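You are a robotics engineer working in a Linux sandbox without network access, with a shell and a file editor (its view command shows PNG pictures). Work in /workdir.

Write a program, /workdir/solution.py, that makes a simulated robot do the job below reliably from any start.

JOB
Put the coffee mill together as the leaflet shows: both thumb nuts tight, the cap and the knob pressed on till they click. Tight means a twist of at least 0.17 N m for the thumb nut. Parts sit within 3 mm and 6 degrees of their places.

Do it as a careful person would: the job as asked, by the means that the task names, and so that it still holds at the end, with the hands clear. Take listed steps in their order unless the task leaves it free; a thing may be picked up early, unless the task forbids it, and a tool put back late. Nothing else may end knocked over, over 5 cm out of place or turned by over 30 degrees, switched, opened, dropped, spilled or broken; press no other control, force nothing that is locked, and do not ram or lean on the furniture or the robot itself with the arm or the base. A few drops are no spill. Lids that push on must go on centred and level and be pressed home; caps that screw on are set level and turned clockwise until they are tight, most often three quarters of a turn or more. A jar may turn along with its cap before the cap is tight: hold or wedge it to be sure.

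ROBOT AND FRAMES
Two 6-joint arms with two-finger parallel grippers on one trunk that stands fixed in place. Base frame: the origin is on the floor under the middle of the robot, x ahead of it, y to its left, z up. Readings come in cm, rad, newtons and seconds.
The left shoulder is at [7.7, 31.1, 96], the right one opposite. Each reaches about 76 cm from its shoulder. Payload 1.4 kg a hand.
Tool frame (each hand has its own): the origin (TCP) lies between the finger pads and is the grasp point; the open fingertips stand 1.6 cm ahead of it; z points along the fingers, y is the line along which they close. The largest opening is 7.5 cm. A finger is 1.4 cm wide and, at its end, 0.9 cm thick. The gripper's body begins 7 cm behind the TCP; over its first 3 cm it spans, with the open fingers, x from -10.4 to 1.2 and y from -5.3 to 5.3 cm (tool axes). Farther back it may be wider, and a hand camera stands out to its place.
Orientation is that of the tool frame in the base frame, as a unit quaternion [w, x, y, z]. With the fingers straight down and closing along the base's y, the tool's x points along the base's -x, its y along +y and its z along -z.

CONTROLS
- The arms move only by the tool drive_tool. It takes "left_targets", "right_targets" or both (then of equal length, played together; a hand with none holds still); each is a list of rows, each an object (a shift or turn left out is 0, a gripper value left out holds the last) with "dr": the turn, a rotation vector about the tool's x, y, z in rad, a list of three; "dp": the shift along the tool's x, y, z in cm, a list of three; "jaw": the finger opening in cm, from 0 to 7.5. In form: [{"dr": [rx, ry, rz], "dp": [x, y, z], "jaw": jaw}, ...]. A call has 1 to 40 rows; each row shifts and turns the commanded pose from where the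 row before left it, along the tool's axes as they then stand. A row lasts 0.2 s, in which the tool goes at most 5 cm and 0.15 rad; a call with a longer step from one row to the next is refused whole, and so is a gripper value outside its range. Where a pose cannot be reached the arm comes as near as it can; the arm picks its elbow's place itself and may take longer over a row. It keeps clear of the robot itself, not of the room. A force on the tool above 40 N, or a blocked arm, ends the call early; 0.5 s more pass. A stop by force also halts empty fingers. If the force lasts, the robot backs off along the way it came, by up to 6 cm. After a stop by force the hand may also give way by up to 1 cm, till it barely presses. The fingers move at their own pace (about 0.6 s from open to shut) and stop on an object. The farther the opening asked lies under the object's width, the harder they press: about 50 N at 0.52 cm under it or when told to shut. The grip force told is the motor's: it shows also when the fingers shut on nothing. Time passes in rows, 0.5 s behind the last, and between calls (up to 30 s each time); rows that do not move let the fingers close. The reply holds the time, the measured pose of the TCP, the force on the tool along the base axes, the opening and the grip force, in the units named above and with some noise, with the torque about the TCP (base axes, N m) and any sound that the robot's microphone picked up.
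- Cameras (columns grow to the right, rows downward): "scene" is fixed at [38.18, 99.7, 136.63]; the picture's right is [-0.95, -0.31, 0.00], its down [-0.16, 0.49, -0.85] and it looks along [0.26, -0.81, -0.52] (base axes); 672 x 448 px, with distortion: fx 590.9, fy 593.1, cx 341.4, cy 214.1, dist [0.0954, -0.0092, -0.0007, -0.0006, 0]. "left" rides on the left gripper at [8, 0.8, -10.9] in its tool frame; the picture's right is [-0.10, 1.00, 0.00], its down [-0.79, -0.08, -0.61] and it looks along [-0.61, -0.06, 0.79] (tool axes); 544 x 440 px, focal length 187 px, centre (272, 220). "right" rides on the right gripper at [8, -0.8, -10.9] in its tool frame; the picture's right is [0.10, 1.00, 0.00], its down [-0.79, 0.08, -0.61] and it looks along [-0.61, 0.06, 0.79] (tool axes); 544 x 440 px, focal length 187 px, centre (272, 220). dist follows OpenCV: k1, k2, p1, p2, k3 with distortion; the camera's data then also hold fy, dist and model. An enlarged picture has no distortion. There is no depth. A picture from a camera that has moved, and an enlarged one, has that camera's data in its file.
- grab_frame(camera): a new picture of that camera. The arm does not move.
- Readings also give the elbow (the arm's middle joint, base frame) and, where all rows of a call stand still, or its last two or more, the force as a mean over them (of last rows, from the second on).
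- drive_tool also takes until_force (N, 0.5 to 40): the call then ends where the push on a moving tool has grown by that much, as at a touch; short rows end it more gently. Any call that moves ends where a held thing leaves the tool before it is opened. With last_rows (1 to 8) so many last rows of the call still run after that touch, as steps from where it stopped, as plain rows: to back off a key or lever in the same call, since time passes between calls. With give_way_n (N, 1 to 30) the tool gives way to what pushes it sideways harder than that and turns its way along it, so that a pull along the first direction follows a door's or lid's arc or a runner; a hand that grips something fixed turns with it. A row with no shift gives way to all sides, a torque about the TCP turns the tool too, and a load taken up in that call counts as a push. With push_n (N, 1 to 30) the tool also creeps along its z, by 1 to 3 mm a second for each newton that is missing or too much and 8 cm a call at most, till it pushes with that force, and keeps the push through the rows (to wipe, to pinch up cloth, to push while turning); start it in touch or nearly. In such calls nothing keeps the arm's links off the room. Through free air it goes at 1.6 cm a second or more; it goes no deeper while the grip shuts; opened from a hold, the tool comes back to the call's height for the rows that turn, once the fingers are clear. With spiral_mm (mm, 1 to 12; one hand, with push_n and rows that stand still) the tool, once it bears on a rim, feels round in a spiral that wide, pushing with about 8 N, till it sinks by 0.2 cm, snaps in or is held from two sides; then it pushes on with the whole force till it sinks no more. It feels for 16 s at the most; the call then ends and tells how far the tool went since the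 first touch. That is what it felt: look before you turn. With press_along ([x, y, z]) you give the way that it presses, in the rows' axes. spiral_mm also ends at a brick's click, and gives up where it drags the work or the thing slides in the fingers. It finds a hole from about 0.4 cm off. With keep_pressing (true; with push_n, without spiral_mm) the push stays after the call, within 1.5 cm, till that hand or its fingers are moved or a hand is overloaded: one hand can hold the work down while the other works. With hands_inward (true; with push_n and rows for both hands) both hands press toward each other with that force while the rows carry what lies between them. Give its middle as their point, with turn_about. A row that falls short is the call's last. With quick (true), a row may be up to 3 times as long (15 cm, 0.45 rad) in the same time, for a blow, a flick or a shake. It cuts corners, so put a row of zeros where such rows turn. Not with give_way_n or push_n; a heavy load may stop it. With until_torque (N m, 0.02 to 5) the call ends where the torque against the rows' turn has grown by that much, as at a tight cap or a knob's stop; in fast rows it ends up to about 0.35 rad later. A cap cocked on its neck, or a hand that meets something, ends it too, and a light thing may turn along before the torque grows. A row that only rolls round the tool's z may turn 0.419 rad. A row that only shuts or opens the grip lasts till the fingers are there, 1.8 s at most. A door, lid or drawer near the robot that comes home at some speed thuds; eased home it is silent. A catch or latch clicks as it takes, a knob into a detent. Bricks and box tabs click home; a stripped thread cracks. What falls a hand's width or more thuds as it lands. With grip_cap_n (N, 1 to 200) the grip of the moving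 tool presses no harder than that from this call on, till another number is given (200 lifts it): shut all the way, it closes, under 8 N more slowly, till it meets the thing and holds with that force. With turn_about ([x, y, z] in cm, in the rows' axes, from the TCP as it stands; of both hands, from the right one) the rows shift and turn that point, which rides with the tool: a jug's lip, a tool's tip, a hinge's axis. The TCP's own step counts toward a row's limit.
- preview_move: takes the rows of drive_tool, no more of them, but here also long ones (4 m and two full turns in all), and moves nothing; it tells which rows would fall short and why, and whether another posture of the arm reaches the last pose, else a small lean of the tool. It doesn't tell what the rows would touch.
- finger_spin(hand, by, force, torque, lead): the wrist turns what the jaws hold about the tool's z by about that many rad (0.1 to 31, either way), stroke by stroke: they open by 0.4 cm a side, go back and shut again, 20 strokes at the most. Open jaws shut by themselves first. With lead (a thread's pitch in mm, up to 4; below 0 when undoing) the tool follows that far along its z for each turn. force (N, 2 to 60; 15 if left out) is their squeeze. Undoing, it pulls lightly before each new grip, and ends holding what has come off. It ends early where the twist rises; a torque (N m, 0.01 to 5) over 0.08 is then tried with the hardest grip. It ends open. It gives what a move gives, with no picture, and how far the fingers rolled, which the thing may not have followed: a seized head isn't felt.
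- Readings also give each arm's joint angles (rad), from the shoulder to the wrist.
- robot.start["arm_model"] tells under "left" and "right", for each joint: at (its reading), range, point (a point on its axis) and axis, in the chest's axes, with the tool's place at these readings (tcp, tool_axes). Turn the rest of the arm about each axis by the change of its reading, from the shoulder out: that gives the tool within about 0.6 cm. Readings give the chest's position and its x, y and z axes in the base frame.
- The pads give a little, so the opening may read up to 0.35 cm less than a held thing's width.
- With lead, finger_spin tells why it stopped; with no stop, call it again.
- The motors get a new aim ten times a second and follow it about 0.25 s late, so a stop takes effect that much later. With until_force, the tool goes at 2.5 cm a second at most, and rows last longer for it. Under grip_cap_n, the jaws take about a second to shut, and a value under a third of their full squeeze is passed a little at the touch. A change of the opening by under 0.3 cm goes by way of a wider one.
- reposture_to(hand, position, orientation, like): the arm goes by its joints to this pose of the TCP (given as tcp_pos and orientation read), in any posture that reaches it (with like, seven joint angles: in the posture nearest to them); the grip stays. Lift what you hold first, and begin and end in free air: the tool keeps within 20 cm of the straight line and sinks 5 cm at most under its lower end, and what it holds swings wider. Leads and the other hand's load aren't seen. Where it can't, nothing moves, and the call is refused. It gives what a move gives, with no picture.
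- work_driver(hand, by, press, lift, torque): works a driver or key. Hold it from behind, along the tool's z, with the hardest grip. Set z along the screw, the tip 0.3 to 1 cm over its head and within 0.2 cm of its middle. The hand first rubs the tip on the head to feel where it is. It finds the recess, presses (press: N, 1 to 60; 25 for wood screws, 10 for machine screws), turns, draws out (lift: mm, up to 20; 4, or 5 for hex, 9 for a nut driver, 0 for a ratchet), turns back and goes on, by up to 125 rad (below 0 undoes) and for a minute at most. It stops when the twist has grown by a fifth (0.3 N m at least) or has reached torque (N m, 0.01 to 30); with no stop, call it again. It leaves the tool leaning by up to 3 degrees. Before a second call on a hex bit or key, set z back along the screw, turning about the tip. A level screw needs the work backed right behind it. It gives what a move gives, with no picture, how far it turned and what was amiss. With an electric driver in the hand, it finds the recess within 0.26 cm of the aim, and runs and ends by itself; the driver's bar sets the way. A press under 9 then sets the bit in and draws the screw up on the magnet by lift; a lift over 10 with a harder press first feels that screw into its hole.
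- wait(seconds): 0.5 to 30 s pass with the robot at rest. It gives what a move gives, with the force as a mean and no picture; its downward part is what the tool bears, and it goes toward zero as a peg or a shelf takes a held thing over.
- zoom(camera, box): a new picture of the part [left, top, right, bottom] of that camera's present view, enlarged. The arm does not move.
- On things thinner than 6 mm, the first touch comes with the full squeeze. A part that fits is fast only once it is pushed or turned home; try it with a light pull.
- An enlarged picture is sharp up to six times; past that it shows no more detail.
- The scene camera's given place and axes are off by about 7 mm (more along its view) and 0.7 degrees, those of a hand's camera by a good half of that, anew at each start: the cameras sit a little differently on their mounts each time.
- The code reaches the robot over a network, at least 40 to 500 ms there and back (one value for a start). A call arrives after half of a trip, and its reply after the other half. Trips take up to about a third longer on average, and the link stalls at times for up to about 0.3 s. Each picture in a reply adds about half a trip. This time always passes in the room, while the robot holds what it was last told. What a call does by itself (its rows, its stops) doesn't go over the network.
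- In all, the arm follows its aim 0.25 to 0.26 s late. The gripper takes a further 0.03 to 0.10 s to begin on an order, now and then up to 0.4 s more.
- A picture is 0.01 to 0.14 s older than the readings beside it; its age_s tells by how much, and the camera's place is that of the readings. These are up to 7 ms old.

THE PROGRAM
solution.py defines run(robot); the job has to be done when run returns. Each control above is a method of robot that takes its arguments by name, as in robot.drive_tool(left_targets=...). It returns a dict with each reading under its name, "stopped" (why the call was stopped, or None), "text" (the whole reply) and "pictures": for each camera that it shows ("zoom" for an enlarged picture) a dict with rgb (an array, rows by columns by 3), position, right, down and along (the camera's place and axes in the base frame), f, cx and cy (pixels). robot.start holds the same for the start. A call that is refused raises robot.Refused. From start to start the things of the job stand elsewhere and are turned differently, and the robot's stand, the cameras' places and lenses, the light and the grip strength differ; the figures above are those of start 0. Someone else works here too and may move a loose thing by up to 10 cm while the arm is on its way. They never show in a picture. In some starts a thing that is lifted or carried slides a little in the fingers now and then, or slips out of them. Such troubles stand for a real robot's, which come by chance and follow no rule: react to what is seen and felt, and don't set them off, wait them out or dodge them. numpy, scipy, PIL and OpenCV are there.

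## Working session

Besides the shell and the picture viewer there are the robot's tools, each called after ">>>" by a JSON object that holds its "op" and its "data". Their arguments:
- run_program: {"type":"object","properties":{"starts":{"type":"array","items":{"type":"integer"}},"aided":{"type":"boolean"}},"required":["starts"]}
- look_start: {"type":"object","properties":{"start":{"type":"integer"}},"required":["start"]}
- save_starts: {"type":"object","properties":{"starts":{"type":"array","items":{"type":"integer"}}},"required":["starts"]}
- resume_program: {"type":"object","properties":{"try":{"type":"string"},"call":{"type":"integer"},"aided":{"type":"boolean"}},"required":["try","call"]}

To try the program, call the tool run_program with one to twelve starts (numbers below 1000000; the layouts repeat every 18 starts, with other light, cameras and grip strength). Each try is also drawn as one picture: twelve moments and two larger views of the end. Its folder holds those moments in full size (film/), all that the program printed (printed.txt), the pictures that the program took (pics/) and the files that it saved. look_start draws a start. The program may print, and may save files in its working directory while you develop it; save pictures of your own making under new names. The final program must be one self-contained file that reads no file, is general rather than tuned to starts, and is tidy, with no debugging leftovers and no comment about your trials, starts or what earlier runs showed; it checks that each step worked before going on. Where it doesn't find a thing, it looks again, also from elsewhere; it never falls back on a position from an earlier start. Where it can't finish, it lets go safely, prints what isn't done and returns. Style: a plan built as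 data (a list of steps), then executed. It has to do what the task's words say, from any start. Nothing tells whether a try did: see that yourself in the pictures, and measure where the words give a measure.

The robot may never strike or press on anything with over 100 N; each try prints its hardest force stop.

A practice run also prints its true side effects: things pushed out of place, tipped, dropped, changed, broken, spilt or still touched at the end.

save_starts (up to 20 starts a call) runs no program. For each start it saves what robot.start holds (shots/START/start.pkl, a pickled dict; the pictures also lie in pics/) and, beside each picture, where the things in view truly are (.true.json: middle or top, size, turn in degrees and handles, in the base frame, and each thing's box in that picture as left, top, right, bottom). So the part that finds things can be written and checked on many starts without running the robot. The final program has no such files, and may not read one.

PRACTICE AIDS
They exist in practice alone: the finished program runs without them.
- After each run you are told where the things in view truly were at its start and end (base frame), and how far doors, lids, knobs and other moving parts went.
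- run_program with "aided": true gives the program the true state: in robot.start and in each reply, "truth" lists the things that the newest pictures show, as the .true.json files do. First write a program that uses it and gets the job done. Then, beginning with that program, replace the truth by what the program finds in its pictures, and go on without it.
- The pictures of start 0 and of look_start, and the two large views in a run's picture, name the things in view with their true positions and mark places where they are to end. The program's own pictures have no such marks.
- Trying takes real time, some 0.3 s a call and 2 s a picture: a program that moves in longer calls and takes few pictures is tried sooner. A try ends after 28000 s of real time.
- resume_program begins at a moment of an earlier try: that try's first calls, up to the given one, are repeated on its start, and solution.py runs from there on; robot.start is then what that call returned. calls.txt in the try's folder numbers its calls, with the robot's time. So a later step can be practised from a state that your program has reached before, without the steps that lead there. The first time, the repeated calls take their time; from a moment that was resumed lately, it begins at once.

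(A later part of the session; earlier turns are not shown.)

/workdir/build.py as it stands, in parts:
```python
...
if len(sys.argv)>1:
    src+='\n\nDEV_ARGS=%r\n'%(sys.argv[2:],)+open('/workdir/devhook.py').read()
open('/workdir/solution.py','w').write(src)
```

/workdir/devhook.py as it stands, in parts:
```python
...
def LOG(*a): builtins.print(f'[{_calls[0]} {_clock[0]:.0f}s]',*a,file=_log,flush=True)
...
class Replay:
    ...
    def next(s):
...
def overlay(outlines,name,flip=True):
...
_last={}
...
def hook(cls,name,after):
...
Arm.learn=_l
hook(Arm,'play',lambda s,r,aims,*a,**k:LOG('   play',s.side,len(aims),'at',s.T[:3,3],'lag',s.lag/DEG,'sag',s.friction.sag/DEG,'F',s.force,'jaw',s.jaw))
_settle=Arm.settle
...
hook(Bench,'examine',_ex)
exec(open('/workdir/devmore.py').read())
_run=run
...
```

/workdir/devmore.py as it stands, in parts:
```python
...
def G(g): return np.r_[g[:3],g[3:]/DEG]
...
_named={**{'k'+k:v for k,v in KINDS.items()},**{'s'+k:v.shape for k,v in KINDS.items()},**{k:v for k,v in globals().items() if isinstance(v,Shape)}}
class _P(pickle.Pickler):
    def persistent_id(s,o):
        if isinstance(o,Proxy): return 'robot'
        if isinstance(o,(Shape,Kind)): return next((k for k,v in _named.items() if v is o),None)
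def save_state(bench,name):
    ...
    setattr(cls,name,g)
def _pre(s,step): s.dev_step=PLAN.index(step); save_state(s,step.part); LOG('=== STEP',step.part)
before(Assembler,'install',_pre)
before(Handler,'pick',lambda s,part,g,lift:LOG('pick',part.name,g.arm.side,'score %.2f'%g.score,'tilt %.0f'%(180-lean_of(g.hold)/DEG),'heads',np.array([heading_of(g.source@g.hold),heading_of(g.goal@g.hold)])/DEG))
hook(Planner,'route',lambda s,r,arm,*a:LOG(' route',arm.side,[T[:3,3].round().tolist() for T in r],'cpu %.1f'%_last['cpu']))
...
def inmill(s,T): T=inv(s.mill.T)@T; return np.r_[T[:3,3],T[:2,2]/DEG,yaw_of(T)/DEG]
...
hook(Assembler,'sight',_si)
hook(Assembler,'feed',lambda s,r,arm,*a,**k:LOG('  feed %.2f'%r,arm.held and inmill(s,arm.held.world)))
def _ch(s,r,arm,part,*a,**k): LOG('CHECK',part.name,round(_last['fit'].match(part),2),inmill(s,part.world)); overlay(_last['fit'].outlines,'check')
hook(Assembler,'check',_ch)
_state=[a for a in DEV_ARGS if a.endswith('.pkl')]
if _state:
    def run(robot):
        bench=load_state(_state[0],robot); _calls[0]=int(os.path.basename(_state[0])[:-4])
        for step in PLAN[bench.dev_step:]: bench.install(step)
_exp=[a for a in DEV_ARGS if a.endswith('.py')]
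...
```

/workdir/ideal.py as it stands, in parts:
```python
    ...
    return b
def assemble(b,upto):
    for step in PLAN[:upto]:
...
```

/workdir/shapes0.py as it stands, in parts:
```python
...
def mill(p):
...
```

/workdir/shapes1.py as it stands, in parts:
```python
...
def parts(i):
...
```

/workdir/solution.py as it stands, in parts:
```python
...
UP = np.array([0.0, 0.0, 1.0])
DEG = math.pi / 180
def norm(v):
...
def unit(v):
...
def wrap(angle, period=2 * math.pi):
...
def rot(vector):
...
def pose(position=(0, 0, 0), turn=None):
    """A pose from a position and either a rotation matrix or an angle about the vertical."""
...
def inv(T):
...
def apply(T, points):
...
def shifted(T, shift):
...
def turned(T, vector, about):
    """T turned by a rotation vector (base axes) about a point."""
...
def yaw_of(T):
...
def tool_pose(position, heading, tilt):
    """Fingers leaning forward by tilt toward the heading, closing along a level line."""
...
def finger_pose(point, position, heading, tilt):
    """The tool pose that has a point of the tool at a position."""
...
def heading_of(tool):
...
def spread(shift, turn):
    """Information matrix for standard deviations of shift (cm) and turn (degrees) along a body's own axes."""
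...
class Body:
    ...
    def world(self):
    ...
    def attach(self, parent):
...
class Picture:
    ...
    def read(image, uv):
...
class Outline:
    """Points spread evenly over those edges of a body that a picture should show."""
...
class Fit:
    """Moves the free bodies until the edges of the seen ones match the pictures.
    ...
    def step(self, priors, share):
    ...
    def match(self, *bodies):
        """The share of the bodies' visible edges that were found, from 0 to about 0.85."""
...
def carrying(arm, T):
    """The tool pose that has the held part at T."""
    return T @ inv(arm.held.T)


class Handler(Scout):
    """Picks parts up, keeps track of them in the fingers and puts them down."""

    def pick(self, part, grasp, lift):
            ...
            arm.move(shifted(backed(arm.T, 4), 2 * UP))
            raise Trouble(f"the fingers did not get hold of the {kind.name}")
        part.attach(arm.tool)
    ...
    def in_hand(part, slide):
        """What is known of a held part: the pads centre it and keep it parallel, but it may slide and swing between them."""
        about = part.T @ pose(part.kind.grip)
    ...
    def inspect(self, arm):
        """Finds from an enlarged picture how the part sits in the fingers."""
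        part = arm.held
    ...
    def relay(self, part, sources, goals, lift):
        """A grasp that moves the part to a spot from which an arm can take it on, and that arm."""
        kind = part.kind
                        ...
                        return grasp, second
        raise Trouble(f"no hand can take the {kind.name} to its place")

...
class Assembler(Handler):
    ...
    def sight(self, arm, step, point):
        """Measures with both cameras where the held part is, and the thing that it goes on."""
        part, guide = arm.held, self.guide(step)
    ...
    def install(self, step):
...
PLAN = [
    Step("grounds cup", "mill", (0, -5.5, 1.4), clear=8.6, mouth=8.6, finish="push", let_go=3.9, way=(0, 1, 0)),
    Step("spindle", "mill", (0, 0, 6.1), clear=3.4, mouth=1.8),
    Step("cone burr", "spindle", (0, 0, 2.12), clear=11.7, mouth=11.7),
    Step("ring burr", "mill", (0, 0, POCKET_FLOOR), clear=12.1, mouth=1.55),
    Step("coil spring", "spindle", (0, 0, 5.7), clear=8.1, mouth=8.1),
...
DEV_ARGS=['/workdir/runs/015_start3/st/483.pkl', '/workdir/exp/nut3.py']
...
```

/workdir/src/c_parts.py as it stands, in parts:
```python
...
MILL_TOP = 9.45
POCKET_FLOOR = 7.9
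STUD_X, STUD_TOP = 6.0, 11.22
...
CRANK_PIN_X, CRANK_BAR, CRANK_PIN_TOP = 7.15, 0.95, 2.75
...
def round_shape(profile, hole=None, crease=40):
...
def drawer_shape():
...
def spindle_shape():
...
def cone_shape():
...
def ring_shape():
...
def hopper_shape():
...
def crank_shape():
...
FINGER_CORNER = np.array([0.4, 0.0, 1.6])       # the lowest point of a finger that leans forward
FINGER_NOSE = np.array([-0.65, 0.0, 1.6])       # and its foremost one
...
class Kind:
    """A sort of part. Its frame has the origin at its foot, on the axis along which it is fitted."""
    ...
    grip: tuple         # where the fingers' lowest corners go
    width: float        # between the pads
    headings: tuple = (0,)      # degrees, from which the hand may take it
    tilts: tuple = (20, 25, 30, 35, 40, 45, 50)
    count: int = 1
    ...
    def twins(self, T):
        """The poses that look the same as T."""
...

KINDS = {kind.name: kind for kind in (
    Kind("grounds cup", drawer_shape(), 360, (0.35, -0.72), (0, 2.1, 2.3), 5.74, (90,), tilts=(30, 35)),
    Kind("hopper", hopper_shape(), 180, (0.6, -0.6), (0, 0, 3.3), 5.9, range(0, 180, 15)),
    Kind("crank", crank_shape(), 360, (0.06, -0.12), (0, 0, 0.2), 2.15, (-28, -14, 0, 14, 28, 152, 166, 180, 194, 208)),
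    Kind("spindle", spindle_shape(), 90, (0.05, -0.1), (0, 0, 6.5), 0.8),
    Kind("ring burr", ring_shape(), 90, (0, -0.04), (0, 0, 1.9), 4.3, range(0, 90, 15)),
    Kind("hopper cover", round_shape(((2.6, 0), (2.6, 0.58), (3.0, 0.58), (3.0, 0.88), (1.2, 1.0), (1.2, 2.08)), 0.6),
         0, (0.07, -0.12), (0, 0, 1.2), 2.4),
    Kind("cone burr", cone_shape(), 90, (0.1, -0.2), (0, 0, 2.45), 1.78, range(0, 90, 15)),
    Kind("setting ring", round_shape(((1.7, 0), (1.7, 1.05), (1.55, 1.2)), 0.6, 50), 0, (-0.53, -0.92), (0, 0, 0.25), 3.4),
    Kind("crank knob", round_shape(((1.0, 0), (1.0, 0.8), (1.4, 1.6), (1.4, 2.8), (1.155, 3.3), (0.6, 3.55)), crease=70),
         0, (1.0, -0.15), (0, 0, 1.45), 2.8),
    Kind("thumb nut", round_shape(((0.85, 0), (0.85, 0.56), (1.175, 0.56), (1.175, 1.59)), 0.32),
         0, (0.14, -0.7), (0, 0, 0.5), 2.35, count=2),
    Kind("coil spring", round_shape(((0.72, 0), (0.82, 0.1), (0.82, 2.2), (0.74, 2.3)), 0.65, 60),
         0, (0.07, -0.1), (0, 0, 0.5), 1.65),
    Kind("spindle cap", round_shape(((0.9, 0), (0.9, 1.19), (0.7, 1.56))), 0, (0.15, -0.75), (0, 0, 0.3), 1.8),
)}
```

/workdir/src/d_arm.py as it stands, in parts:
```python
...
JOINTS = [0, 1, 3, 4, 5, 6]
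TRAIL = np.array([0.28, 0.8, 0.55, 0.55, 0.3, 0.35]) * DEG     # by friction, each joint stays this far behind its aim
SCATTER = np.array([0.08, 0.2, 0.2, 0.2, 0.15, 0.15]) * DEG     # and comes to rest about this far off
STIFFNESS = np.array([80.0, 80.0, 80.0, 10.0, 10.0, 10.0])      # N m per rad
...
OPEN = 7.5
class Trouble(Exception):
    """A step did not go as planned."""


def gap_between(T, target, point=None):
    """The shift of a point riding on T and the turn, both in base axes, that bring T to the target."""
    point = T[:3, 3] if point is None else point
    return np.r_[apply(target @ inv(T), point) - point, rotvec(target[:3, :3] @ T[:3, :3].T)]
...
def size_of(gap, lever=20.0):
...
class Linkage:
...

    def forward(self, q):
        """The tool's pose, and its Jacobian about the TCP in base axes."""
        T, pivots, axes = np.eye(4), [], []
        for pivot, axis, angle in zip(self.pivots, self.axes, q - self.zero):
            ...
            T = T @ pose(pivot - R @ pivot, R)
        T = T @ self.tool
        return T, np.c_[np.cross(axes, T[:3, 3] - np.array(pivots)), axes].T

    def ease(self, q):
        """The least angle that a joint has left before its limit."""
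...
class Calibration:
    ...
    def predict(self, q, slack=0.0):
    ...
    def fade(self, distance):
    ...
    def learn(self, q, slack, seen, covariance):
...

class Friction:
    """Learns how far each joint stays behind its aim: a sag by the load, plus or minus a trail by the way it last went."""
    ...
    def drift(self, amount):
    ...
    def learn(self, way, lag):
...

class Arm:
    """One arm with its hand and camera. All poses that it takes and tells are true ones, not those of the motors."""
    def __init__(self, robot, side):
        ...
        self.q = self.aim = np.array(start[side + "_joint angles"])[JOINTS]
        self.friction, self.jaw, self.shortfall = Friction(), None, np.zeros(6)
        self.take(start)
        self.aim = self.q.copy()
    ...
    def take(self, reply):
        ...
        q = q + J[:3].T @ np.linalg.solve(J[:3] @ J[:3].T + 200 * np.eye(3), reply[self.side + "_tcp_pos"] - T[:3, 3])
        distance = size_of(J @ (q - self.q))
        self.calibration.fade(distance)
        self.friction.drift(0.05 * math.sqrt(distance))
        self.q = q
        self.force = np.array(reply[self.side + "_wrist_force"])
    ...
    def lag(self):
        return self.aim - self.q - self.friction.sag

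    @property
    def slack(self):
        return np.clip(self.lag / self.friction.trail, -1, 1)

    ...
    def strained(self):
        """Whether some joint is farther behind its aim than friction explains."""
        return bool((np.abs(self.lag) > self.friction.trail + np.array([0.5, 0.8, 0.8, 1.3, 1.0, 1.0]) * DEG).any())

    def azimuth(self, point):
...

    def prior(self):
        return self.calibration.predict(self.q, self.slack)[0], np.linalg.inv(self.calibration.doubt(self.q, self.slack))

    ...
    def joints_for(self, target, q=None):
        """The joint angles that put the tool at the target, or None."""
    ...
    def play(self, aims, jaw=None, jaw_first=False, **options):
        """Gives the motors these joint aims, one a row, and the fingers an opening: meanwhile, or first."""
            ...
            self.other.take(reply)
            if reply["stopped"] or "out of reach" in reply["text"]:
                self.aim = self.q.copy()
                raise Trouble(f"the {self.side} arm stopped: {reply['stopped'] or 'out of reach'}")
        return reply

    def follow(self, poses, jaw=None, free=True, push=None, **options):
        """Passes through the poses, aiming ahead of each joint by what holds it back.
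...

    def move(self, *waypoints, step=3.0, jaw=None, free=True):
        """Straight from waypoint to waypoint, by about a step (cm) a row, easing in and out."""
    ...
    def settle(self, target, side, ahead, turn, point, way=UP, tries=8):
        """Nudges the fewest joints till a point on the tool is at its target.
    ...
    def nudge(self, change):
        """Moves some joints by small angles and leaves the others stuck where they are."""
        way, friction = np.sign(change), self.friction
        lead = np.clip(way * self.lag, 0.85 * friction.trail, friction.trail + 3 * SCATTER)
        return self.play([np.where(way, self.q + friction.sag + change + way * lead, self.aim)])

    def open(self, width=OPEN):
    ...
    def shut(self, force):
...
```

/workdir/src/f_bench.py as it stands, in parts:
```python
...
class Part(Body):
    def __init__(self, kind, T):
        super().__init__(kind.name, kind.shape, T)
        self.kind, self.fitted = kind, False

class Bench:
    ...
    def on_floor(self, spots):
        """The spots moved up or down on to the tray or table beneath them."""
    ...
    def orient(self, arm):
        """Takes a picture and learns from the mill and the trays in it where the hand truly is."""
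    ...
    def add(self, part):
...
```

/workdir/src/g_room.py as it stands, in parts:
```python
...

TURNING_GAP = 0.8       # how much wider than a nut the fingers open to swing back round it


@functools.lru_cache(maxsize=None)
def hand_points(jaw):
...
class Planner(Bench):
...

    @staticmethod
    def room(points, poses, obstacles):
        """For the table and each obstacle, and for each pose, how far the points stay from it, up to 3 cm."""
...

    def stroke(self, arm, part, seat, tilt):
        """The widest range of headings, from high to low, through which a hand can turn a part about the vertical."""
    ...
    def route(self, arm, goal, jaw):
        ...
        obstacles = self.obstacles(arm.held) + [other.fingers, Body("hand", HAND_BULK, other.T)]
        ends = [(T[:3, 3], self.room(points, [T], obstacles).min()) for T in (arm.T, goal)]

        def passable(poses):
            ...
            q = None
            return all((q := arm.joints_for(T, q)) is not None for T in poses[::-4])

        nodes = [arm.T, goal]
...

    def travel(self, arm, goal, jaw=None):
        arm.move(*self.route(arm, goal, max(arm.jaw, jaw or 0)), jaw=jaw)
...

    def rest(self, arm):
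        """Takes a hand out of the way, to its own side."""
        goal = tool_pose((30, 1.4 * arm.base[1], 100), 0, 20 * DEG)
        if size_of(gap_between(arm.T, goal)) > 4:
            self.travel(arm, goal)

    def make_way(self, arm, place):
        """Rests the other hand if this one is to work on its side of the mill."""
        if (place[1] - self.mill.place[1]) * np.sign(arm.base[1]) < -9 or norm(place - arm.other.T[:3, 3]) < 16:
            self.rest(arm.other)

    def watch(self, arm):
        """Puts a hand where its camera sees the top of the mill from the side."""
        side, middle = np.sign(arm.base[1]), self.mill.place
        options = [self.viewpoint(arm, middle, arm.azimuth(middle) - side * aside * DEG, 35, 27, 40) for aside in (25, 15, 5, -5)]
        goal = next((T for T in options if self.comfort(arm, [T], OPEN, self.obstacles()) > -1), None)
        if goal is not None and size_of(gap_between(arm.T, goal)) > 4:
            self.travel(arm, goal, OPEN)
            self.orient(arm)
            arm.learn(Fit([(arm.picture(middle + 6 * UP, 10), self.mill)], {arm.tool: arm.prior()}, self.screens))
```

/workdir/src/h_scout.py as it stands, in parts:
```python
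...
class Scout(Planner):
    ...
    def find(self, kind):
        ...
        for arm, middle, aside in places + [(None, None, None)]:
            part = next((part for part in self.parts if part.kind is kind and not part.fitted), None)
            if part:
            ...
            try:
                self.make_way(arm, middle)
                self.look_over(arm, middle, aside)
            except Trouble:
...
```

```bash
cd /workdir; cp -r src src_ctx3; python - <<'E'
s=open('src/d_arm.py').read()
def rep(a,b,n=1):
    global s
    assert s.count(a)>=1,a
    s=s.replace(a,b)
rep("TRAIL = np.array([0.28, 0.8, 0.55, 0.55, 0.3, 0.35]) * DEG     #","TRAIL = np.array([0.28, 0.82, 0.61, 0.55, 0.38, 0.38]) * DEG   #")
rep('''    """A step did not go as planned."""
''','''    """A step did not go as planned."""


class Slipped(Trouble):
    """What the fingers held has left them."""
''')
a=s.index("class Friction:"); b=s.index("class Arm:")
s=s[:a]+s[b:]
rep('''    def forward(self, q):
        """The tool's pose, and its Jacobian about the TCP in base axes."""
''','''    def unfold(self, q):
        """The tool's pose, and the pivots and axes of the joints."""
''')
rep('''        T = T @ self.tool
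        return T, np.c_[np.cross(axes, T[:3, 3] - np.array(pivots)), axes].T
''','''        return T @ self.tool, np.array(pivots), np.array(axes)

    def forward(self, q):
        """The tool's pose, and its Jacobian about the TCP in base axes."""
        T, pivots, axes = self.unfold(q)
        return T, np.c_[np.cross(axes, T[:3, 3] - pivots), axes].T

    def skeleton(self, q):
        """Points along the middle of the forearm, the hand and its camera."""
        T, pivots, _ = self.unfold(q)
        hand = apply(T, [(-4.4, 0, z) for z in (-24, -19, -14, -9)] + [(-1, 0, -3), (1, 0, -11), (6, 0, -12)])
        return np.vstack([np.linspace(pivots[2], pivots[3], 7), hand])
''')
rep('''        self.friction, self.jaw, self.shortfall = Friction(), None, np.zeros(6)
''','''        self.sag, self.trail, self.jaw = np.zeros(6), TRAIL.copy(), None
''')
rep('''        distance = size_of(J @ (q - self.q))
        self.calibration.fade(distance)
        self.friction.drift(0.05 * math.sqrt(distance))
''','''        self.calibration.fade(size_of(J @ (q - self.q)))
''')
rep('''        return self.aim - self.q - self.friction.sag
''','''        """How far the joints are behind their aims, beyond what the load explains."""
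        return self.aim - self.q - self.give(self.q)
''')
rep("self.lag / self.friction.trail","self.lag / self.trail")
rep("np.abs(self.lag) > self.friction.trail + np.array([0.5, 0.8, 0.8, 1.3, 1.0, 1.0])","np.abs(self.lag) > self.trail + np.array([0.6, 1.0, 1.1, 1.4, 1.0, 1.0])")
rep('''            if reply["stopped"] or "out of reach" in reply["text"]:
                self.aim = self.q.copy()
                raise Trouble(f"the {self.side} arm stopped: {reply['stopped'] or 'out of reach'}")
''','''            stop = reply["stopped"] or ("out of reach" if "out of reach" in reply["text"] else "")
            if stop:
                self.aim = self.q.copy()
            if "left the tool" in stop or (self.held and self.jaw < 0.35 * self.held.kind.width):
                raise Slipped(f"the part slipped out of the {self.side} hand")
            if stop:
                raise Trouble(f"the {self.side} arm stopped: {stop}")
''')
a=s.index("    def follow(self"); b=s.index("    def move(self")
s=s[:a]+'''    def follow(self, poses, jaw=None, free=True, push=(0, 0, 0), **options):
        """Passes through the poses, aiming ahead of each joint by what holds it back.

        free: it touches nothing, so that its lag tells its friction; push: a force (N, base axes) that it is to exert.
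        """
        aims, q, mark, way, lead = [], self.q, self.q, np.zeros(6), self.slack
        for target in poses:
            q = self.joints_for(target, q)
            if q is None:
                raise Trouble(f"the {self.side} arm does not reach that far")
            moved = np.abs(q - mark) > 0.6 * SCATTER
            way, mark = np.where(moved, np.sign(q - mark), way), np.where(moved, q, mark)
            aims.append(q + self.give(q, push) + np.where(way, way, lead) * self.trail)
        reply = self.play(aims, jaw, **options)
        if free:
            surprise = np.clip(np.abs(way) * self.lag - way * self.trail, -2 * SCATTER, 2 * SCATTER)
            self.sag += 0.07 * surprise
            self.trail = np.clip(self.trail + 0.05 * way * surprise, 0.6 * TRAIL, 1.6 * TRAIL)
        return reply

    def give(self, q, push=(0, 0, 0)):
        """How far the soft joints give way when the fingertips bear their load and exert a force."""
        force = np.add(push, UP * (self.held.kind.weight if self.held else 0.0))
        if not force.any():
            return self.sag
        T, J = self.calibration.predict(q)
        return self.sag + J.T @ np.r_[force, np.cross(T[:3, :3] @ (0, 0, 1.0), force)] / 100 / STIFFNESS

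    def twist(self, point):
        """The torque (N m) on the tool about the vertical through a point."""
        return float(self.torque[2] + np.cross(self.T[:3, 3] - point, self.force)[2] / 100)

    def relax(self):
        """Stops pushing."""
        self.play([self.q + self.give(self.q)])

'''+s[b:]
rep('''        way, friction = np.sign(change), self.friction
        lead = np.clip(way * self.lag, 0.85 * friction.trail, friction.trail + 3 * SCATTER)
        return self.play([np.where(way, self.q + friction.sag + change + way * lead, self.aim)])
''','''        way = np.sign(change)
        lead = np.clip(way * self.lag, 0.85 * self.trail, self.trail + 3 * SCATTER)
        return self.play([np.where(way, self.q + self.give(self.q) + change + way * lead, self.aim)])
''')
rep('''    def prior(self):
''','''    def gap_to_other(self, q, other_q=None):
        """Roughly the room between this arm at these joint angles and the other one."""
        theirs = self.other.linkage.skeleton(self.other.q if other_q is None else other_q)
        return float(np.linalg.norm(self.linkage.skeleton(q)[:, None] - theirs, axis=2).min()) - 10

    def prior(self):
''')
open('src/d_arm.py','w').write(s)

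s=open('src/c_parts.py').read()
rep('''    width: float        # between the pads
''','''    width: float        # between the pads
    weight: float       # N
''')
a=s.index("KINDS = {")
s=s[:a]+'''KINDS = {kind.name: kind for kind in (
    Kind("grounds cup", drawer_shape(), 360, (0.35, -0.72), (0, 2.1, 2.3), 5.74, 0.7, (90,), (30, 35)),
    Kind("hopper", hopper_shape(), 180, (0.6, -0.6), (0, 0, 3.3), 5.9, 2.0, range(0, 180, 15), range(25, 61, 5)),
    Kind("crank", crank_shape(), 360, (0.06, -0.12), (0, 0, 0.2), 2.15, 0.7, (-28, -14, 0, 14, 28, 152, 166, 180, 194, 208)),
    Kind("spindle", spindle_shape(), 90, (0.05, -0.1), (0, 0, 6.5), 0.8, 0.65),
    Kind("ring burr", ring_shape(), 90, (0, -0.04), (0, 0, 1.9), 4.3, 1.9, range(0, 90, 15)),
    Kind("hopper cover", round_shape(((2.6, 0), (2.6, 0.58), (3.0, 0.58), (3.0, 0.88), (1.2, 1.0), (1.2, 2.08)), 0.6),
         0, (0.07, -0.12), (0, 0, 1.2), 2.4, 0.5),
    Kind("cone burr", cone_shape(), 90, (0.1, -0.2), (0, 0, 2.45), 1.78, 0.55, range(0, 90, 15)),
    Kind("setting ring", round_shape(((1.7, 0), (1.7, 1.05), (1.55, 1.2)), 0.6, 50), 0, (-0.53, -0.92), (0, 0, 0.25), 3.4, 0.2),
    Kind("crank knob", round_shape(((1.0, 0), (1.0, 0.8), (1.4, 1.6), (1.4, 2.8), (1.155, 3.3), (0.6, 3.55)), crease=70),
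         0, (1.0, -0.15), (0, 0, 1.45), 2.8, 0.15),
    Kind("thumb nut", round_shape(((0.85, 0), (0.85, 0.56), (1.175, 0.56), (1.175, 1.59)), 0.32),
         0, (0.14, -0.7), (0, 0, 0.5), 2.35, 0.35, count=2),
    Kind("coil spring", round_shape(((0.72, 0), (0.82, 0.1), (0.82, 2.2), (0.74, 2.3)), 0.65, 60),
         0, (0.07, -0.1), (0, 0, 0.5), 1.65, 0.0),
    Kind("spindle cap", round_shape(((0.9, 0), (0.9, 1.19), (0.7, 1.56))), 0, (0.15, -0.75), (0, 0, 0.3), 1.8, 0.2),
)}
'''
open('src/c_parts.py','w').write(s)

s=open('src/g_room.py').read()
rep('''TURNING_GAP = 0.8       # how much wider than a nut the fingers open to swing back round it


''','')
a=s.index("    def stroke(self"); b=s.index("    @staticmethod\n    def best_grasp")
s=s[:a]+'''    def stroke(self, arm, part, tilt, jaw):
        """The widest range of headings, from high to low, through which a hand can swing round a part."""
        hold, obstacles, middle = part.kind.hold(0, tilt), self.obstacles(part), arm.azimuth(part.place)
        best, run, q = [], [], None
        for heading in middle + np.arange(76, -77, -4) * DEG:
            tool = pose(part.place, heading) @ hold
            q = arm.joints_for(tool, q)
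            fits = q is not None and arm.linkage.ease(q) > 0.15 and self.room(hand_points(jaw), [tool], obstacles).min() > 0.45
            run = run + [heading] if fits else []
            best = max(best, run, key=len)
        return (best[0], best[-1]) if best else (middle, middle)

'''+s[b:]
rep('''            return all((q := arm.joints_for(T, q)) is not None for T in poses[::-4])
''','''            return all((q := arm.joints_for(T, q)) is not None and arm.gap_to_other(q) > apart for T in poses[::-3])
''')
rep('''        ends = [(T[:3, 3]''','''        apart = min(arm.gap_to_other(arm.q) - 0.5, 2.0)
        ends = [(T[:3, 3]''')
a=s.index("    def travel(self"); b=s.index("    @staticmethod\n    def viewpoint")
s=s[:a]+'''    def make_way(self, arm, poses):
        """Rests the other hand if it is near where this one is to go."""
        joints = [arm.joints_for(T) for T in poses]
        if any(q is not None and arm.gap_to_other(q) < 4 for q in joints):
            self.rest(arm.other)

    def travel(self, arm, goal, jaw=None):
        self.make_way(arm, between(arm.T, goal, 8))
        arm.move(*self.route(arm, goal, max(arm.jaw, jaw or 0)), jaw=jaw)

'''+s[b:]
a=s.index("    def rest(self")
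s=s[:a]+'''    def rest(self, arm):
        """Takes a hand out of the way, to its own side."""
        goal = tool_pose((30, 1.4 * arm.base[1], 100), 0, 20 * DEG)
        if size_of(gap_between(arm.T, goal)) > 4:
            arm.move(*self.route(arm, goal, arm.jaw))

    def watch(self, arm, work):
        """Puts a hand where its camera sees the top of the mill from the side, clear of the other hand's work poses."""
        side, middle = np.sign(arm.base[1]), self.mill.place
        busy = [q for T in [arm.other.T] + work if (q := arm.other.joints_for(T)) is not None]
        for aside, distance in itertools.product((25, 15, 5, -5, -15, -25), (35, 41)):
            goal = self.viewpoint(arm, middle, arm.azimuth(middle) - side * aside * DEG, distance, 27, 40)
            if self.comfort(arm, [goal], OPEN, self.obstacles()) > -1 and \\
                    all(arm.gap_to_other(arm.joints_for(goal), q) > 5 for q in busy):
                if size_of(gap_between(arm.T, goal)) > 4:
                    arm.move(*self.route(arm, goal, OPEN), jaw=OPEN)
                    self.orient(arm)
                    arm.learn(Fit([(arm.picture(middle + 6 * UP, 10), self.mill)], {arm.tool: arm.prior()}, self.screens))
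                return
        self.rest(arm)
'''
open('src/g_room.py','w').write(s)

s=open('src/h_scout.py').read()
rep("                self.make_way(arm, middle)\n","")
rep("if part.kind is kind and not part.fitted","if part.kind is kind and not part.seat")
open('src/h_scout.py','w').write(s)
s=open('src/f_bench.py').read()
rep("        self.kind, self.fitted = kind, False","        self.kind = kind\n        self.seat = None    # the seat that it is in, or on its way into")
open('src/f_bench.py','w').write(s)
E
cat > src/i_hands.py <<'E'


# ---------------------------------------------------------------- handling parts

GRIP_FORCE = 40


def carrying(arm, T):
    """The tool pose that has the held part at T."""
    return T @ inv(arm.held.T)


class Handler(Scout):
    """Picks parts up, keeps track of them in the fingers and puts them down."""

    def reach_for(self, arm, part, hold, jaw):
        """Brings the open fingers round a part, looking at it once more on the way."""
        self.travel(arm, shifted(backed(part.T @ hold, 4.5), 1.5 * UP), OPEN if not part.seat else jaw)
        self.orient(arm)
        if self.examine(arm, part, 0.6) < 0.5:
            self.parts.remove(part)
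            raise Trouble(f"the {part.name} is not where it was")
        target = part.T @ hold
        arm.move(shifted(backed(target, 1.5), 0.5 * UP), jaw=jaw, step=2)
        arm.move(shifted(target, 0.1 * UP), step=0.7)
        arm.settle(target, 0.2, 0.13, 1.5, apply(arm.T, FINGER_CORNER))

    def grip(self, part, grasp):
        arm, kind = grasp.arm, part.kind
        part.T = grasp.source
        jaw = min(kind.width + 2.6, OPEN)
        self.reach_for(arm, part, grasp.hold, jaw)
        if not -0.6 < arm.shut(GRIP_FORCE) - kind.width < 0.35:
            arm.open(jaw)
            self.withdraw(arm)
            raise Trouble(f"the fingers did not get hold of the {kind.name}")
        part.attach(arm.tool)
        arm.held = part
        part.T = shifted(part.T, (0, -apply(part.T, kind.grip)[1], 0))

    def pick(self, part, grasp, lift):
        self.grip(part, grasp)
        grasp.arm.move(shifted(grasp.arm.T, lift), step=1.2)
        self.inspect(grasp.arm)

    @staticmethod
    def in_hand(part, slide):
        """What is known of a held part: the pads centre it and keep it parallel, but it may slide and swing between them."""
        about = part.T @ pose(part.kind.grip)
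        to_tool = np.kron(np.eye(2), part.T[:3, :3])
        to_tool[:3, 3:] = np.cross(np.eye(3), about[:3, 3] - part.T[:3, 3]).T @ part.T[:3, :3]
        return part.T, to_tool.T @ spread([slide, 0.06, slide], [2, 10 * slide, 2]) @ to_tool

    def inspect(self, arm):
        """Finds from an enlarged picture how the part sits in the fingers."""
        part = arm.held
        picture = arm.picture(apply(part.world, part.shape.middle), part.shape.reach + 0.4)
        prior = self.in_hand(part, 0.25)
        fit = Fit([(picture, part)], {part: prior}, self.screens, 0.35)
        return fit.match(part)

    def release(self, arm):
        part = arm.held
        arm.relax()
        part.attach(None)
        arm.held = None
        arm.follow([arm.T], min(part.kind.width + 1.2, OPEN), free=False)
        self.withdraw(arm)

    @staticmethod
    def withdraw(arm):
        arm.move(backed(arm.T, 1.5), step=0.8, free=False)
        arm.move(shifted(backed(arm.T, 2.5), UP))
        arm.open()

    def put_down(self, arm, T):
        self.travel(arm, carrying(arm, shifted(T, 2.5 * UP)))
        self.orient(arm)
        self.inspect(arm)
        arm.move(carrying(arm, shifted(T, 0.4 * UP)), step=1)
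        arm.settle(carrying(arm, shifted(T, 0.4 * UP)), 0.5, 0.3, 1.5, arm.held.place)
        arm.follow([carrying(arm, shifted(T, 0.15 * UP)), carrying(arm, T)], free=False, push=-(1.5 + arm.held.kind.weight) * UP)
        part = arm.held
        self.release(arm)
        part.T = pose(self.on_floor(part.place)[0], yaw_of(part.T))
        self.orient(arm)
        self.examine(arm, part, 0.5)

    def fetch(self, kind, goal, way_out):
        """Gets a part into a hand that can also take it to a goal, by way of a nearer spot if need be."""
        part = self.find(kind)
        lift = UP * (3.0 if kind.name == "spindle" else 2.0)
        sources = {arm: self.ways_to_hold(arm, part, part.T, lift) for arm in self.arms}
        goals = {arm: self.ways_to_hold(arm, part, goal, way_out) for arm in self.arms}
        grasps = [grasp for arm in self.arms if (grasp := self.best_grasp(arm, kind, sources[arm], goals[arm]))]
        if not grasps:
            first, second = self.relay(part, sources, goals, lift)
            self.pick(part, first, lift)
            self.put_down(first.arm, first.goal)
            grasps = [self.best_grasp(second, kind, self.ways_to_hold(second, part, part.T, lift), goals[second])]
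        grasp = max(grasps, key=lambda grasp: grasp.score)
        self.pick(part, grasp, lift)
        return grasp.arm

    def relay(self, part, sources, goals, lift):
        """A grasp that moves the part to a spot from which an arm can take it on, and that arm."""
        kind = part.kind
        for spot in self.free_spots(part)[:8]:
            for turn in (0, 45, 90, 135) if kind.period > 90 else (0,):
                T = pose(spot, yaw_of(part.T) + turn * DEG)
                if self.room(kind.skin, [shifted(T, 0.2 * UP)], self.obstacles(part)).min() < 0.15:
                    continue
                ways = {arm: self.ways_to_hold(arm, part, T, lift) for arm in self.arms}
                for first, second in itertools.product(self.arms, repeat=2):
                    grasp = self.best_grasp(first, kind, sources[first], ways[first])
                    if grasp and self.best_grasp(second, kind, ways[second], goals[second]):
                        return grasp, second
        raise Trouble(f"no hand can take the {kind.name} to its place")
E
cat > src/j_fit.py <<'E'


# ---------------------------------------------------------------- putting the mill together

@dataclass(frozen=True)
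class Seat:
    """Where a part belongs. Distances are in cm along the way in, counted back from the seat."""

    part: str
    guide: str          # the thing in whose frame the position is given
    position: tuple
    clear: float        # from here on the part touches nothing
    mouth: float        # here the close fit begins
    loose: float = 0.0  # it slides as far as here, and has to be pushed, pressed or screwed on the rest of the way
    way: tuple = (0, 0, -1)
    nose: tuple = (0, 0, 0)     # the point of the part that goes in first


class Fitter(Handler):
    """Takes parts to their seats."""

    def guide(self, seat):
        return next(body for body in self.solids if body.name == seat.guide)

    def part_in(self, seat):
        return next((part for part in self.parts if part.seat is seat), None)

    def way(self, seat):
        return self.guide(seat).world[:3, :3] @ seat.way

    def at(self, seat, distance, like=None):
        """The part's pose at a distance from its seat; of those that look the same, the one turned most like a pose."""
        T = self.guide(seat).world @ pose(np.subtract(seat.position, np.multiply(distance, seat.way)))
        if like is None:
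            return T
        turn, period = yaw_of(inv(T) @ like), KINDS[seat.part].period * DEG
        return T @ pose(turn=turn - wrap(turn, period) if period else turn)

    def distance(self, part, seat):
        return float((self.at(seat, 0)[:3, 3] - part.place) @ self.way(seat))

    def sight(self, arm, seat):
        """Measures with both cameras where the held part is, and the thing that it goes on."""
        part, guide = arm.held, self.guide(seat)
        point = apply(part.world, seat.nose) + self.way(seat) * np.clip(self.distance(part, seat) - seat.mouth - 1, -1, 1)
        radius = max(3.2, 1.1 * part.shape.reach * (part.name != "spindle"))
        marks = {part, self.mill, guide} | {body for body in self.parts if body.parent is guide and guide is not self.mill}
        pictures = [arm.picture()] + [hand.picture(point, radius + 1.5 * (hand is not arm)) for hand in self.arms]
        priors = {hand.tool: hand.prior() for hand in self.arms}
        priors[part] = self.in_hand(part, 0.15)
        if guide is not self.mill:
            priors[guide] = guide.T, spread(0.05, [1, 1, 3])
        fit = Fit(list(itertools.product(pictures, marks)), priors, self.screens, 0.45)
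        for hand in self.arms:
            hand.learn(fit)
        return fit

    def present(self, arm, seat):
        """Carries the held part to just before the mouth of its seat."""
        part, obstacles = arm.held, self.obstacles(arm.held)
        like = max(part.kind.twins(self.at(seat, 0)), key=lambda T: self.comfort(
            arm, [carrying(arm, self.at(seat, d, T)) for d in (seat.loose, seat.clear + 2)], part.kind.width + 2, obstacles))

        def tool(distance):
            return carrying(arm, self.at(seat, distance, like))

        def nose():
            return apply(part.world, seat.nose)

        self.make_way(arm, [tool(seat.loose)])
        self.travel(arm, tool(seat.clear + 2))
        self.watch(arm.other, [tool(seat.loose)])
        self.orient(arm)
        self.sight(arm, seat)
        arm.settle(tool(seat.clear + 1.6), 0.2, 0.5, 1.5, nose(), self.way(seat))
        if seat.clear > seat.mouth:
            arm.move(tool(seat.mouth + 3), step=1.5)
            arm.settle(tool(seat.mouth + 2.5), 0.15, 0.5, 1.0, nose(), self.way(seat))
        arm.move(tool(seat.mouth + 0.6), step=0.6)

    def insert(self, arm, seat):
        """Lines the held part up and slides it in. Where it catches, it draws back a little and lines it up anew."""
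        part, like = arm.held, arm.held.world
        start = min(seat.mouth + 0.4, self.distance(part, seat))
        for attempt in range(7):
            self.sight(arm, seat)
            way = self.way(seat)
            aside = 0.08 * (attempt > 1) * rot(way * 2.5 * attempt) @ self.mill.T[:3, 0]

            def tool(distance):
                return shifted(carrying(arm, self.at(seat, distance, like)), aside)

            if start > seat.mouth:
                arm.settle(tool(start), 0.07, 0.25, 1.0, apply(part.world, seat.nose), way)
                if abs(way[2]) > 0.5:
                    arm.settle(tool(max(start - 1, seat.loose)), 0.07, 0.2, 2.0, apply(part.world, seat.nose), way, tries=1)
            left = seat.loose + self.feed(arm, tool(seat.loose), way, part.kind.weight * abs(way[2]) + 2.5)
            if left < seat.mouth - 0.4:
                part.seat = seat
            if left < seat.loose + 0.3:
                return
            start = left + 0.5 if part.seat else seat.mouth + 0.4
            arm.move(tool(start + 0.2), step=0.5, free=False)
        raise Trouble(f"the {part.name} does not go in")

    @staticmethod
    def feed(arm, home, way, force):
        """Moves the tool leg by leg to a pose, pushing lightly where it is held up and at the end; tells what is left."""
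        def left():
            return float((home[:3, 3] - arm.T[:3, 3]) @ way)

        while left() > 0.35:
            before = left()
            goal = max(0.15, before - 1.2)
            arm.move(shifted(home, -goal * way), step=0.45, free=False)
            if left() > goal + 0.45 or left() > before - 0.1:
                before, across = left(), unit(np.cross(way, (1, 0.3, 0.2)))
                circle = [0.15 * rot(way * k * math.pi / 4) @ across for k in range(8)] + [np.zeros(3)]
                arm.follow([shifted(home, shift - before * way) for shift in circle], free=False, push=force * way)
                if left() > before - 0.25:
                    return left()
        arm.follow([shifted(home, -0.5 * left() * way)] * 2, free=False, push=force * way)
        return left()

    def locate(self, arm, part, seat):
        """Looks for a part that no hand holds along the way into its seat; tells how far out it is, or None."""
        self.orient(arm)
        way, shape = self.way(seat), part.shape
        far = float(np.clip(self.distance(part, seat), seat.loose, seat.clear)) + 0.6
        middle = apply(self.at(seat, far / 2), shape.middle)
        pictures = [hand.picture(middle, shape.reach + far / 2 + 0.5) for hand in self.arms]
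        distances, like, results = np.arange(0, far, 0.08), part.world, []
        part.T = self.at(seat, far / 2, like)
        outlines = [outline for picture in pictures if len(outline := Outline(picture, part, self.screens)) > 10]
        scores = sum(len(outline) * outline.scores(np.outer(far / 2 - distances, way), 0.1) for outline in outlines)
        for distance in {0.0, seat.loose, distances[np.argmax(scores)]}:
            part.T = self.at(seat, distance, like)
            fit = Fit([(picture, part) for picture in pictures], {part: (part.T, spread(0.15, 2))}, self.screens, 0.3)
            results.append((fit.match(part), part.T))
        match, part.T = max(results, key=lambda result: result[0])
        return self.distance(part, seat) if match > 0.45 else None

    def take_hold(self, part, seat):
        """Grips a part that is already on its way into its seat."""
        ways = {arm: self.ways_to_hold(arm, part, part.T, self.way(seat) * (self.distance(part, seat) - seat.loose))
                for arm in self.arms}
        grasps = [grasp for arm in self.arms if (grasp := self.best_grasp(arm, part.kind, ways[arm], ways[arm]))]
        if not grasps:
            raise Trouble(f"no hand can get at the {part.name}")
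        grasp = max(grasps, key=lambda grasp: grasp.score)
        self.grip(part, grasp)
        return grasp.arm

    def bring(self, seat):
        """Slides a part into a seat, from wherever it is, and tells the arm that holds it."""
        arm = next((arm for arm in self.arms if arm.held), None)
        if arm is None and self.part_in(seat):
            arm = self.take_hold(self.part_in(seat), seat)
        elif arm is None:
            arm = self.fetch(KINDS[seat.part], self.at(seat, seat.loose), -self.way(seat) * (seat.clear - seat.loose + 2))
        if not arm.held.seat:
            self.present(arm, seat)
        self.insert(arm, seat)
        return arm

    def confirm(self, arm, part, seat, distance):
        """Checks that a part which has been let go is within a distance of its seat."""
        found = self.locate(arm, part, seat)
        if found is None:
            self.parts.remove(part)
            raise Trouble(f"the {part.name} is not to be seen in its place")
        part.seat = seat
        if found > distance + 0.25:
            raise Trouble(f"the {part.name} is {found - distance:.1f} cm short of its place")
E
cat > src/k_steps.py <<'E'


# ---------------------------------------------------------------- the kinds of step

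PITCH = 0.08            # of the studs' thread
TURNING_JAW = 3.15      # the opening with which the fingers swing back round a nut
TIGHT = 0.17            # N m
TWIST_OF_JOINTS = 0.07  # what the joints' friction adds to the twist that is read


class Assembler(Fitter):
    """Each public method is a kind of step. It checks its work, and may be called again after trouble."""

    def fit(self, seat):
        """Puts a part on as far as it slides."""
        arm = self.bring(seat)
        part = arm.held
        if part.name == "crank":
            self.square_up(arm, seat)
        self.release(arm)
        self.confirm(arm, part, seat, seat.loose)
        self.settled(part, seat)

    def settled(self, part, seat):
        if part.name == "spindle":
            part.T = self.at(seat, 0) @ pose(turn=wrap(yaw_of(inv(self.at(seat, 0)) @ part.T), math.pi / 2))
        if not seat.loose:
            part.attach(self.guide(seat))

    def push_home(self, seat):
        """Pushes the grounds cup in by its knob, with shut fingers."""
        part, way, arm = self.part_in(seat), self.way(seat), self.left
        home = finger_pose(FINGER_NOSE, apply(self.at(seat, 0), (0, -2.67, 1.6)), yaw_of(self.at(seat, 0)) + math.pi / 2, 44 * DEG)
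        out = self.distance(part, seat)
        self.travel(arm, shifted(home, -way * (out + 1.5)), 0.4)
        self.orient(arm)
        arm.settle(shifted(home, -way * (out + 0.7)), 0.2, 0.4, 2, arm.T[:3, 3], way)
        part.T = self.at(seat, self.feed(arm, home, way, 5))
        arm.move(shifted(arm.T, -3 * way + 3 * UP), jaw=OPEN)
        self.confirm(arm, part, seat, 0)
        part.attach(self.mill)

    def press_on(self, seat):
        """Puts a part on its pin and presses harder and harder till it clicks."""
        arm = self.bring(seat)
        part, start = arm.held, arm.T
        for force in range(5, 33, 3):
            reply = arm.follow([start] * 2, free=False, push=-force * UP)
            LOG('press', force, self.distance(part, seat), G(gap_between(start, arm.T, part.place)), arm.force)
            if "click" in reply["text"]:
                break
        arm.relax()
        self.square_up(arm, seat)
        self.release(arm)
        self.confirm(arm, part, seat, 0)
        if "click" not in reply["text"]:
            raise Trouble(f"the {part.name} did not click")
        part.attach(self.guide(seat))

    def square_up(self, arm, seat):
        """Turns the spindle, by the part in hand, till the crank points along the mill."""
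        spindle = next(part for part in self.parts if part.name == "spindle")
        crank = next(part for part in self.parts if part.name == "crank")
        for _ in range(3):
            self.sight(arm, seat)
            error = wrap(yaw_of(self.mill.T) - yaw_of(crank.world))
            LOG('square', error / DEG)
            if abs(error) < 2 * DEG or seat.part == "spindle cap":
                return
            arm.move(turned(arm.T, error * UP, spindle.place), step=0.4, free=False)
            spindle.T = spindle.T @ pose(turn=error)

    def tighten(self, seat):
        """Runs a nut down with a light grip, stroke by stroke, then turns it with a firm one till it is tight."""
        nut = self.part_in(seat)
        strokes = [(arm, tilt, *self.stroke(arm, nut, tilt, TURNING_JAW)) for arm in self.arms for tilt in (35, 45, 55)]
        arm, tilt, high, low = max(strokes, key=lambda s: min(s[2] - s[3], 106 * DEG) - 0.3 * s[1] * DEG)
        spare = max(0.0, high - low - 94 * DEG) / 2
        high, low, hold = high - spare, low + spare, nut.kind.hold(0, tilt)
        LOG('stroke', arm.side, tilt, high / DEG, low / DEG)

        def tool(heading):
            return pose(self.at(seat, self.distance(nut, seat))[:3, 3], heading) @ hold

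        def swing(end, rate=0.14, **options):
            start = heading_of(arm.T)
            headings = np.linspace(start, end, int(abs(end - start) / rate) + 2)[1:]
            arm.follow([tool(heading) for heading in headings], free=False, **options)

        def run_down(count):
            for _ in range(count):
                swing(high, jaw=TURNING_JAW, jaw_first=True)
                try:
                    swing(low, jaw=0, jaw_first=True, grip_cap_n=12, push=-1.5 * UP)
                except Slipped:
                    return True
                nut.T = shifted(nut.T, -UP * PITCH * (high - low) / (2 * math.pi))
                LOG('  run', round(arm.twist(nut.place), 2), arm.jaw, arm.force, G(gap_between(tool(low), arm.T, nut.place))[:3])
                if arm.twist(nut.place) > 0.15:
                    return True
            return False

        def pull_tight():
            swing(high, jaw=TURNING_JAW, jaw_first=True)
            arm.shut(36)
            twists = []
            for heading in np.arange(high - 6 * DEG, low, -6 * DEG):
                try:
                    swing(heading, 0.04)
                except Slipped:
                    LOG('slipped')
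                twists.append(arm.twist(nut.place) - TWIST_OF_JOINTS)
                if sum(twist > TIGHT for twist in twists) > 4 or twists[-1] > 0.5:
                    break
            LOG('  firm', np.array(twists))
            return sum(twist > TIGHT for twist in twists) > 2 or max(twists) > 0.5

        middle = (high + low) / 2
        self.make_way(arm, [tool(high), tool(middle), tool(low)])
        nut.T = pose(nut.place, middle)
        self.reach_for(arm, nut, hold, TURNING_JAW)
        for _ in range(14):
            height = self.distance(nut, seat)
            count = int(np.clip((height - 0.05) / PITCH * 2 * math.pi / (high - low), 2, 7))
            if (run_down(count) or height < 0.08) and pull_tight():
                break
            self.gauge(arm, nut, seat)
        else:
            raise Trouble("the thumb nut does not get tight")
        arm.relax()
        swing(middle, jaw=TURNING_JAW, jaw_first=True)
        self.withdraw(arm)
        self.confirm(arm, nut, seat, 0)
        nut.attach(self.mill)

    def gauge(self, arm, nut, seat):
        """Measures how high the nut between the fingers is, and where the hand is."""
        pictures = arm.picture(), arm.picture(nut.place + UP, 3.2)
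        nut.T = self.at(seat, self.distance(nut, seat))
        priors = {arm.tool: arm.prior(), nut: (nut.T, spread([0.02, 0.02, 0.1], 0.5))}
        fit = Fit(list(itertools.product(pictures, (self.mill, nut))), priors, self.screens, 0.45)
        arm.learn(fit)
        LOG('gauge', self.distance(nut, seat), fit.match(nut))
E
cat > src/z_run.py <<'E'


# ---------------------------------------------------------------- the plan

def build_plan():
    """The leaflet's pictures in their order, as (kind of step, seat)."""
    cup = Seat("grounds cup", "mill", (0, -5.5, 1.4), clear=8.6, mouth=8.6, loose=3.9, way=(0, 1, 0), nose=(0, 8.6, 1.8))
    nuts = [Seat("thumb nut", "mill", (x, 0, 9.85), clear=1.37, mouth=1.37, loose=0.62) for x in (-STUD_X, STUD_X)]
    return [
        ("fit", cup),
        ("push_home", cup),
        ("fit", Seat("spindle", "mill", (0, 0, 6.1), clear=3.4, mouth=1.8)),
        ("fit", Seat("cone burr", "spindle", (0, 0, 2.12), clear=11.7, mouth=11.7)),
        ("fit", Seat("ring burr", "mill", (0, 0, POCKET_FLOOR), clear=12.1, mouth=1.55)),
        ("fit", Seat("coil spring", "spindle", (0, 0, 5.7), clear=8.1, mouth=8.1)),
        ("fit", Seat("hopper", "mill", (0, 0, MILL_TOP), clear=10.6, mouth=1.8)),
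        *[(action, nut) for nut in nuts for action in ("fit", "tighten")],
        ("fit", Seat("hopper cover", "spindle", (0, 0, 8.25), clear=5.55, mouth=5.55)),
        ("fit", Seat("setting ring", "spindle", (0, 0, 10.35), clear=3.45, mouth=3.45)),
        ("fit", Seat("crank", "spindle", (0, 0, 11.55), clear=2.25, mouth=2.25)),
        ("press_on", Seat("spindle cap", "spindle", (0, 0, 12.85), clear=0.95, mouth=0.95, loose=0.25)),
        ("press_on", Seat("crank knob", "crank", (CRANK_PIN_X, 0, CRANK_BAR), clear=1.8, mouth=1.8, loose=0.25)),
    ]


def execute(bench, plan):
    for action, seat in plan:
        getattr(bench, action)(seat)


def run(robot):
    bench = Assembler(robot)
    bench.get_bearings()
    execute(bench, build_plan())
E
python - <<'E'
s=open('devmore.py').read()
a=s.index("def _pre(s,step)"); b=s.index("before(Handler,'pick'")
s=s[:a]+'''PLAN=build_plan(); build_plan=lambda:PLAN
_named.update({'seat%d'%k:st[1] for k,st in enumerate(PLAN)})
def _pre(action):
    def f(s,seat): s.dev_step=[k for k,st in enumerate(PLAN) if st[0]==action and st[1] is seat][0]; save_state(s,seat.part); LOG('=== STEP',action,seat.part)
    return f
if 'quick' in DEV_ARGS:
    def _t(s,seat): s.part_in(seat).attach(s.mill)
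    Assembler.tighten=_t
for _a in {a for a,_ in PLAN}: before(Assembler,_a,_pre(_a))
'''+s[b:]
s=s.replace("isinstance(o,(Shape,Kind))","isinstance(o,(Shape,Kind,Seat))").replace("before(Handler,'pick',lambda s,part,g,lift","before(Handler,'grip',lambda s,part,g")
a=s.index("hook(Assembler,'feed'"); b=s.index("_state=[a")
s=s[:a]+'''_feed=Fitter.feed
def _fd(arm,*a):
    r=_feed(arm,*a); LOG('  feed %.2f'%r,arm.force); return r
Fitter.feed=staticmethod(_fd)
def _ch(s,r,arm,part,*a,**k): LOG('CHECK',part.name,r and round(r,2),round(_last['fit'].match(part),2),inmill(s,part.world)); overlay(_last['fit'].outlines,'check')
hook(Assembler,'locate',_ch)
'''+s[b:]
s=s.replace("for step in PLAN[bench.dev_step:]: bench.install(step)","execute(bench,PLAN[bench.dev_step:])")
open('devmore.py','w').write(s)
s=open('devhook.py').read()
s=s.replace("s.friction.sag/DEG","s.sag/DEG")
open('devhook.py','w').write(s)
s=open('ideal.py').read()
a=s.index("def assemble")
s=s[:a]+'''PLAN=build_plan()
def assemble(b,upto):
    for action,seat in PLAN[:upto]:
        p=b.part_in(seat) or next(p for p in b.parts if p.name==seat.part and not p.seat)
        p.T=b.at(seat,seat.loose if action=='fit' else 0); p.seat=seat
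'''
open('ideal.py','w').write(s)
E
python build.py dev quick; python -m pyflakes solution.py 2>/dev/null | grep -v -E "LOG|'G'" | head; python -c "
import ast;ast.parse(open('/workdir/solution.py').read())"
```

```text
(no output)
```

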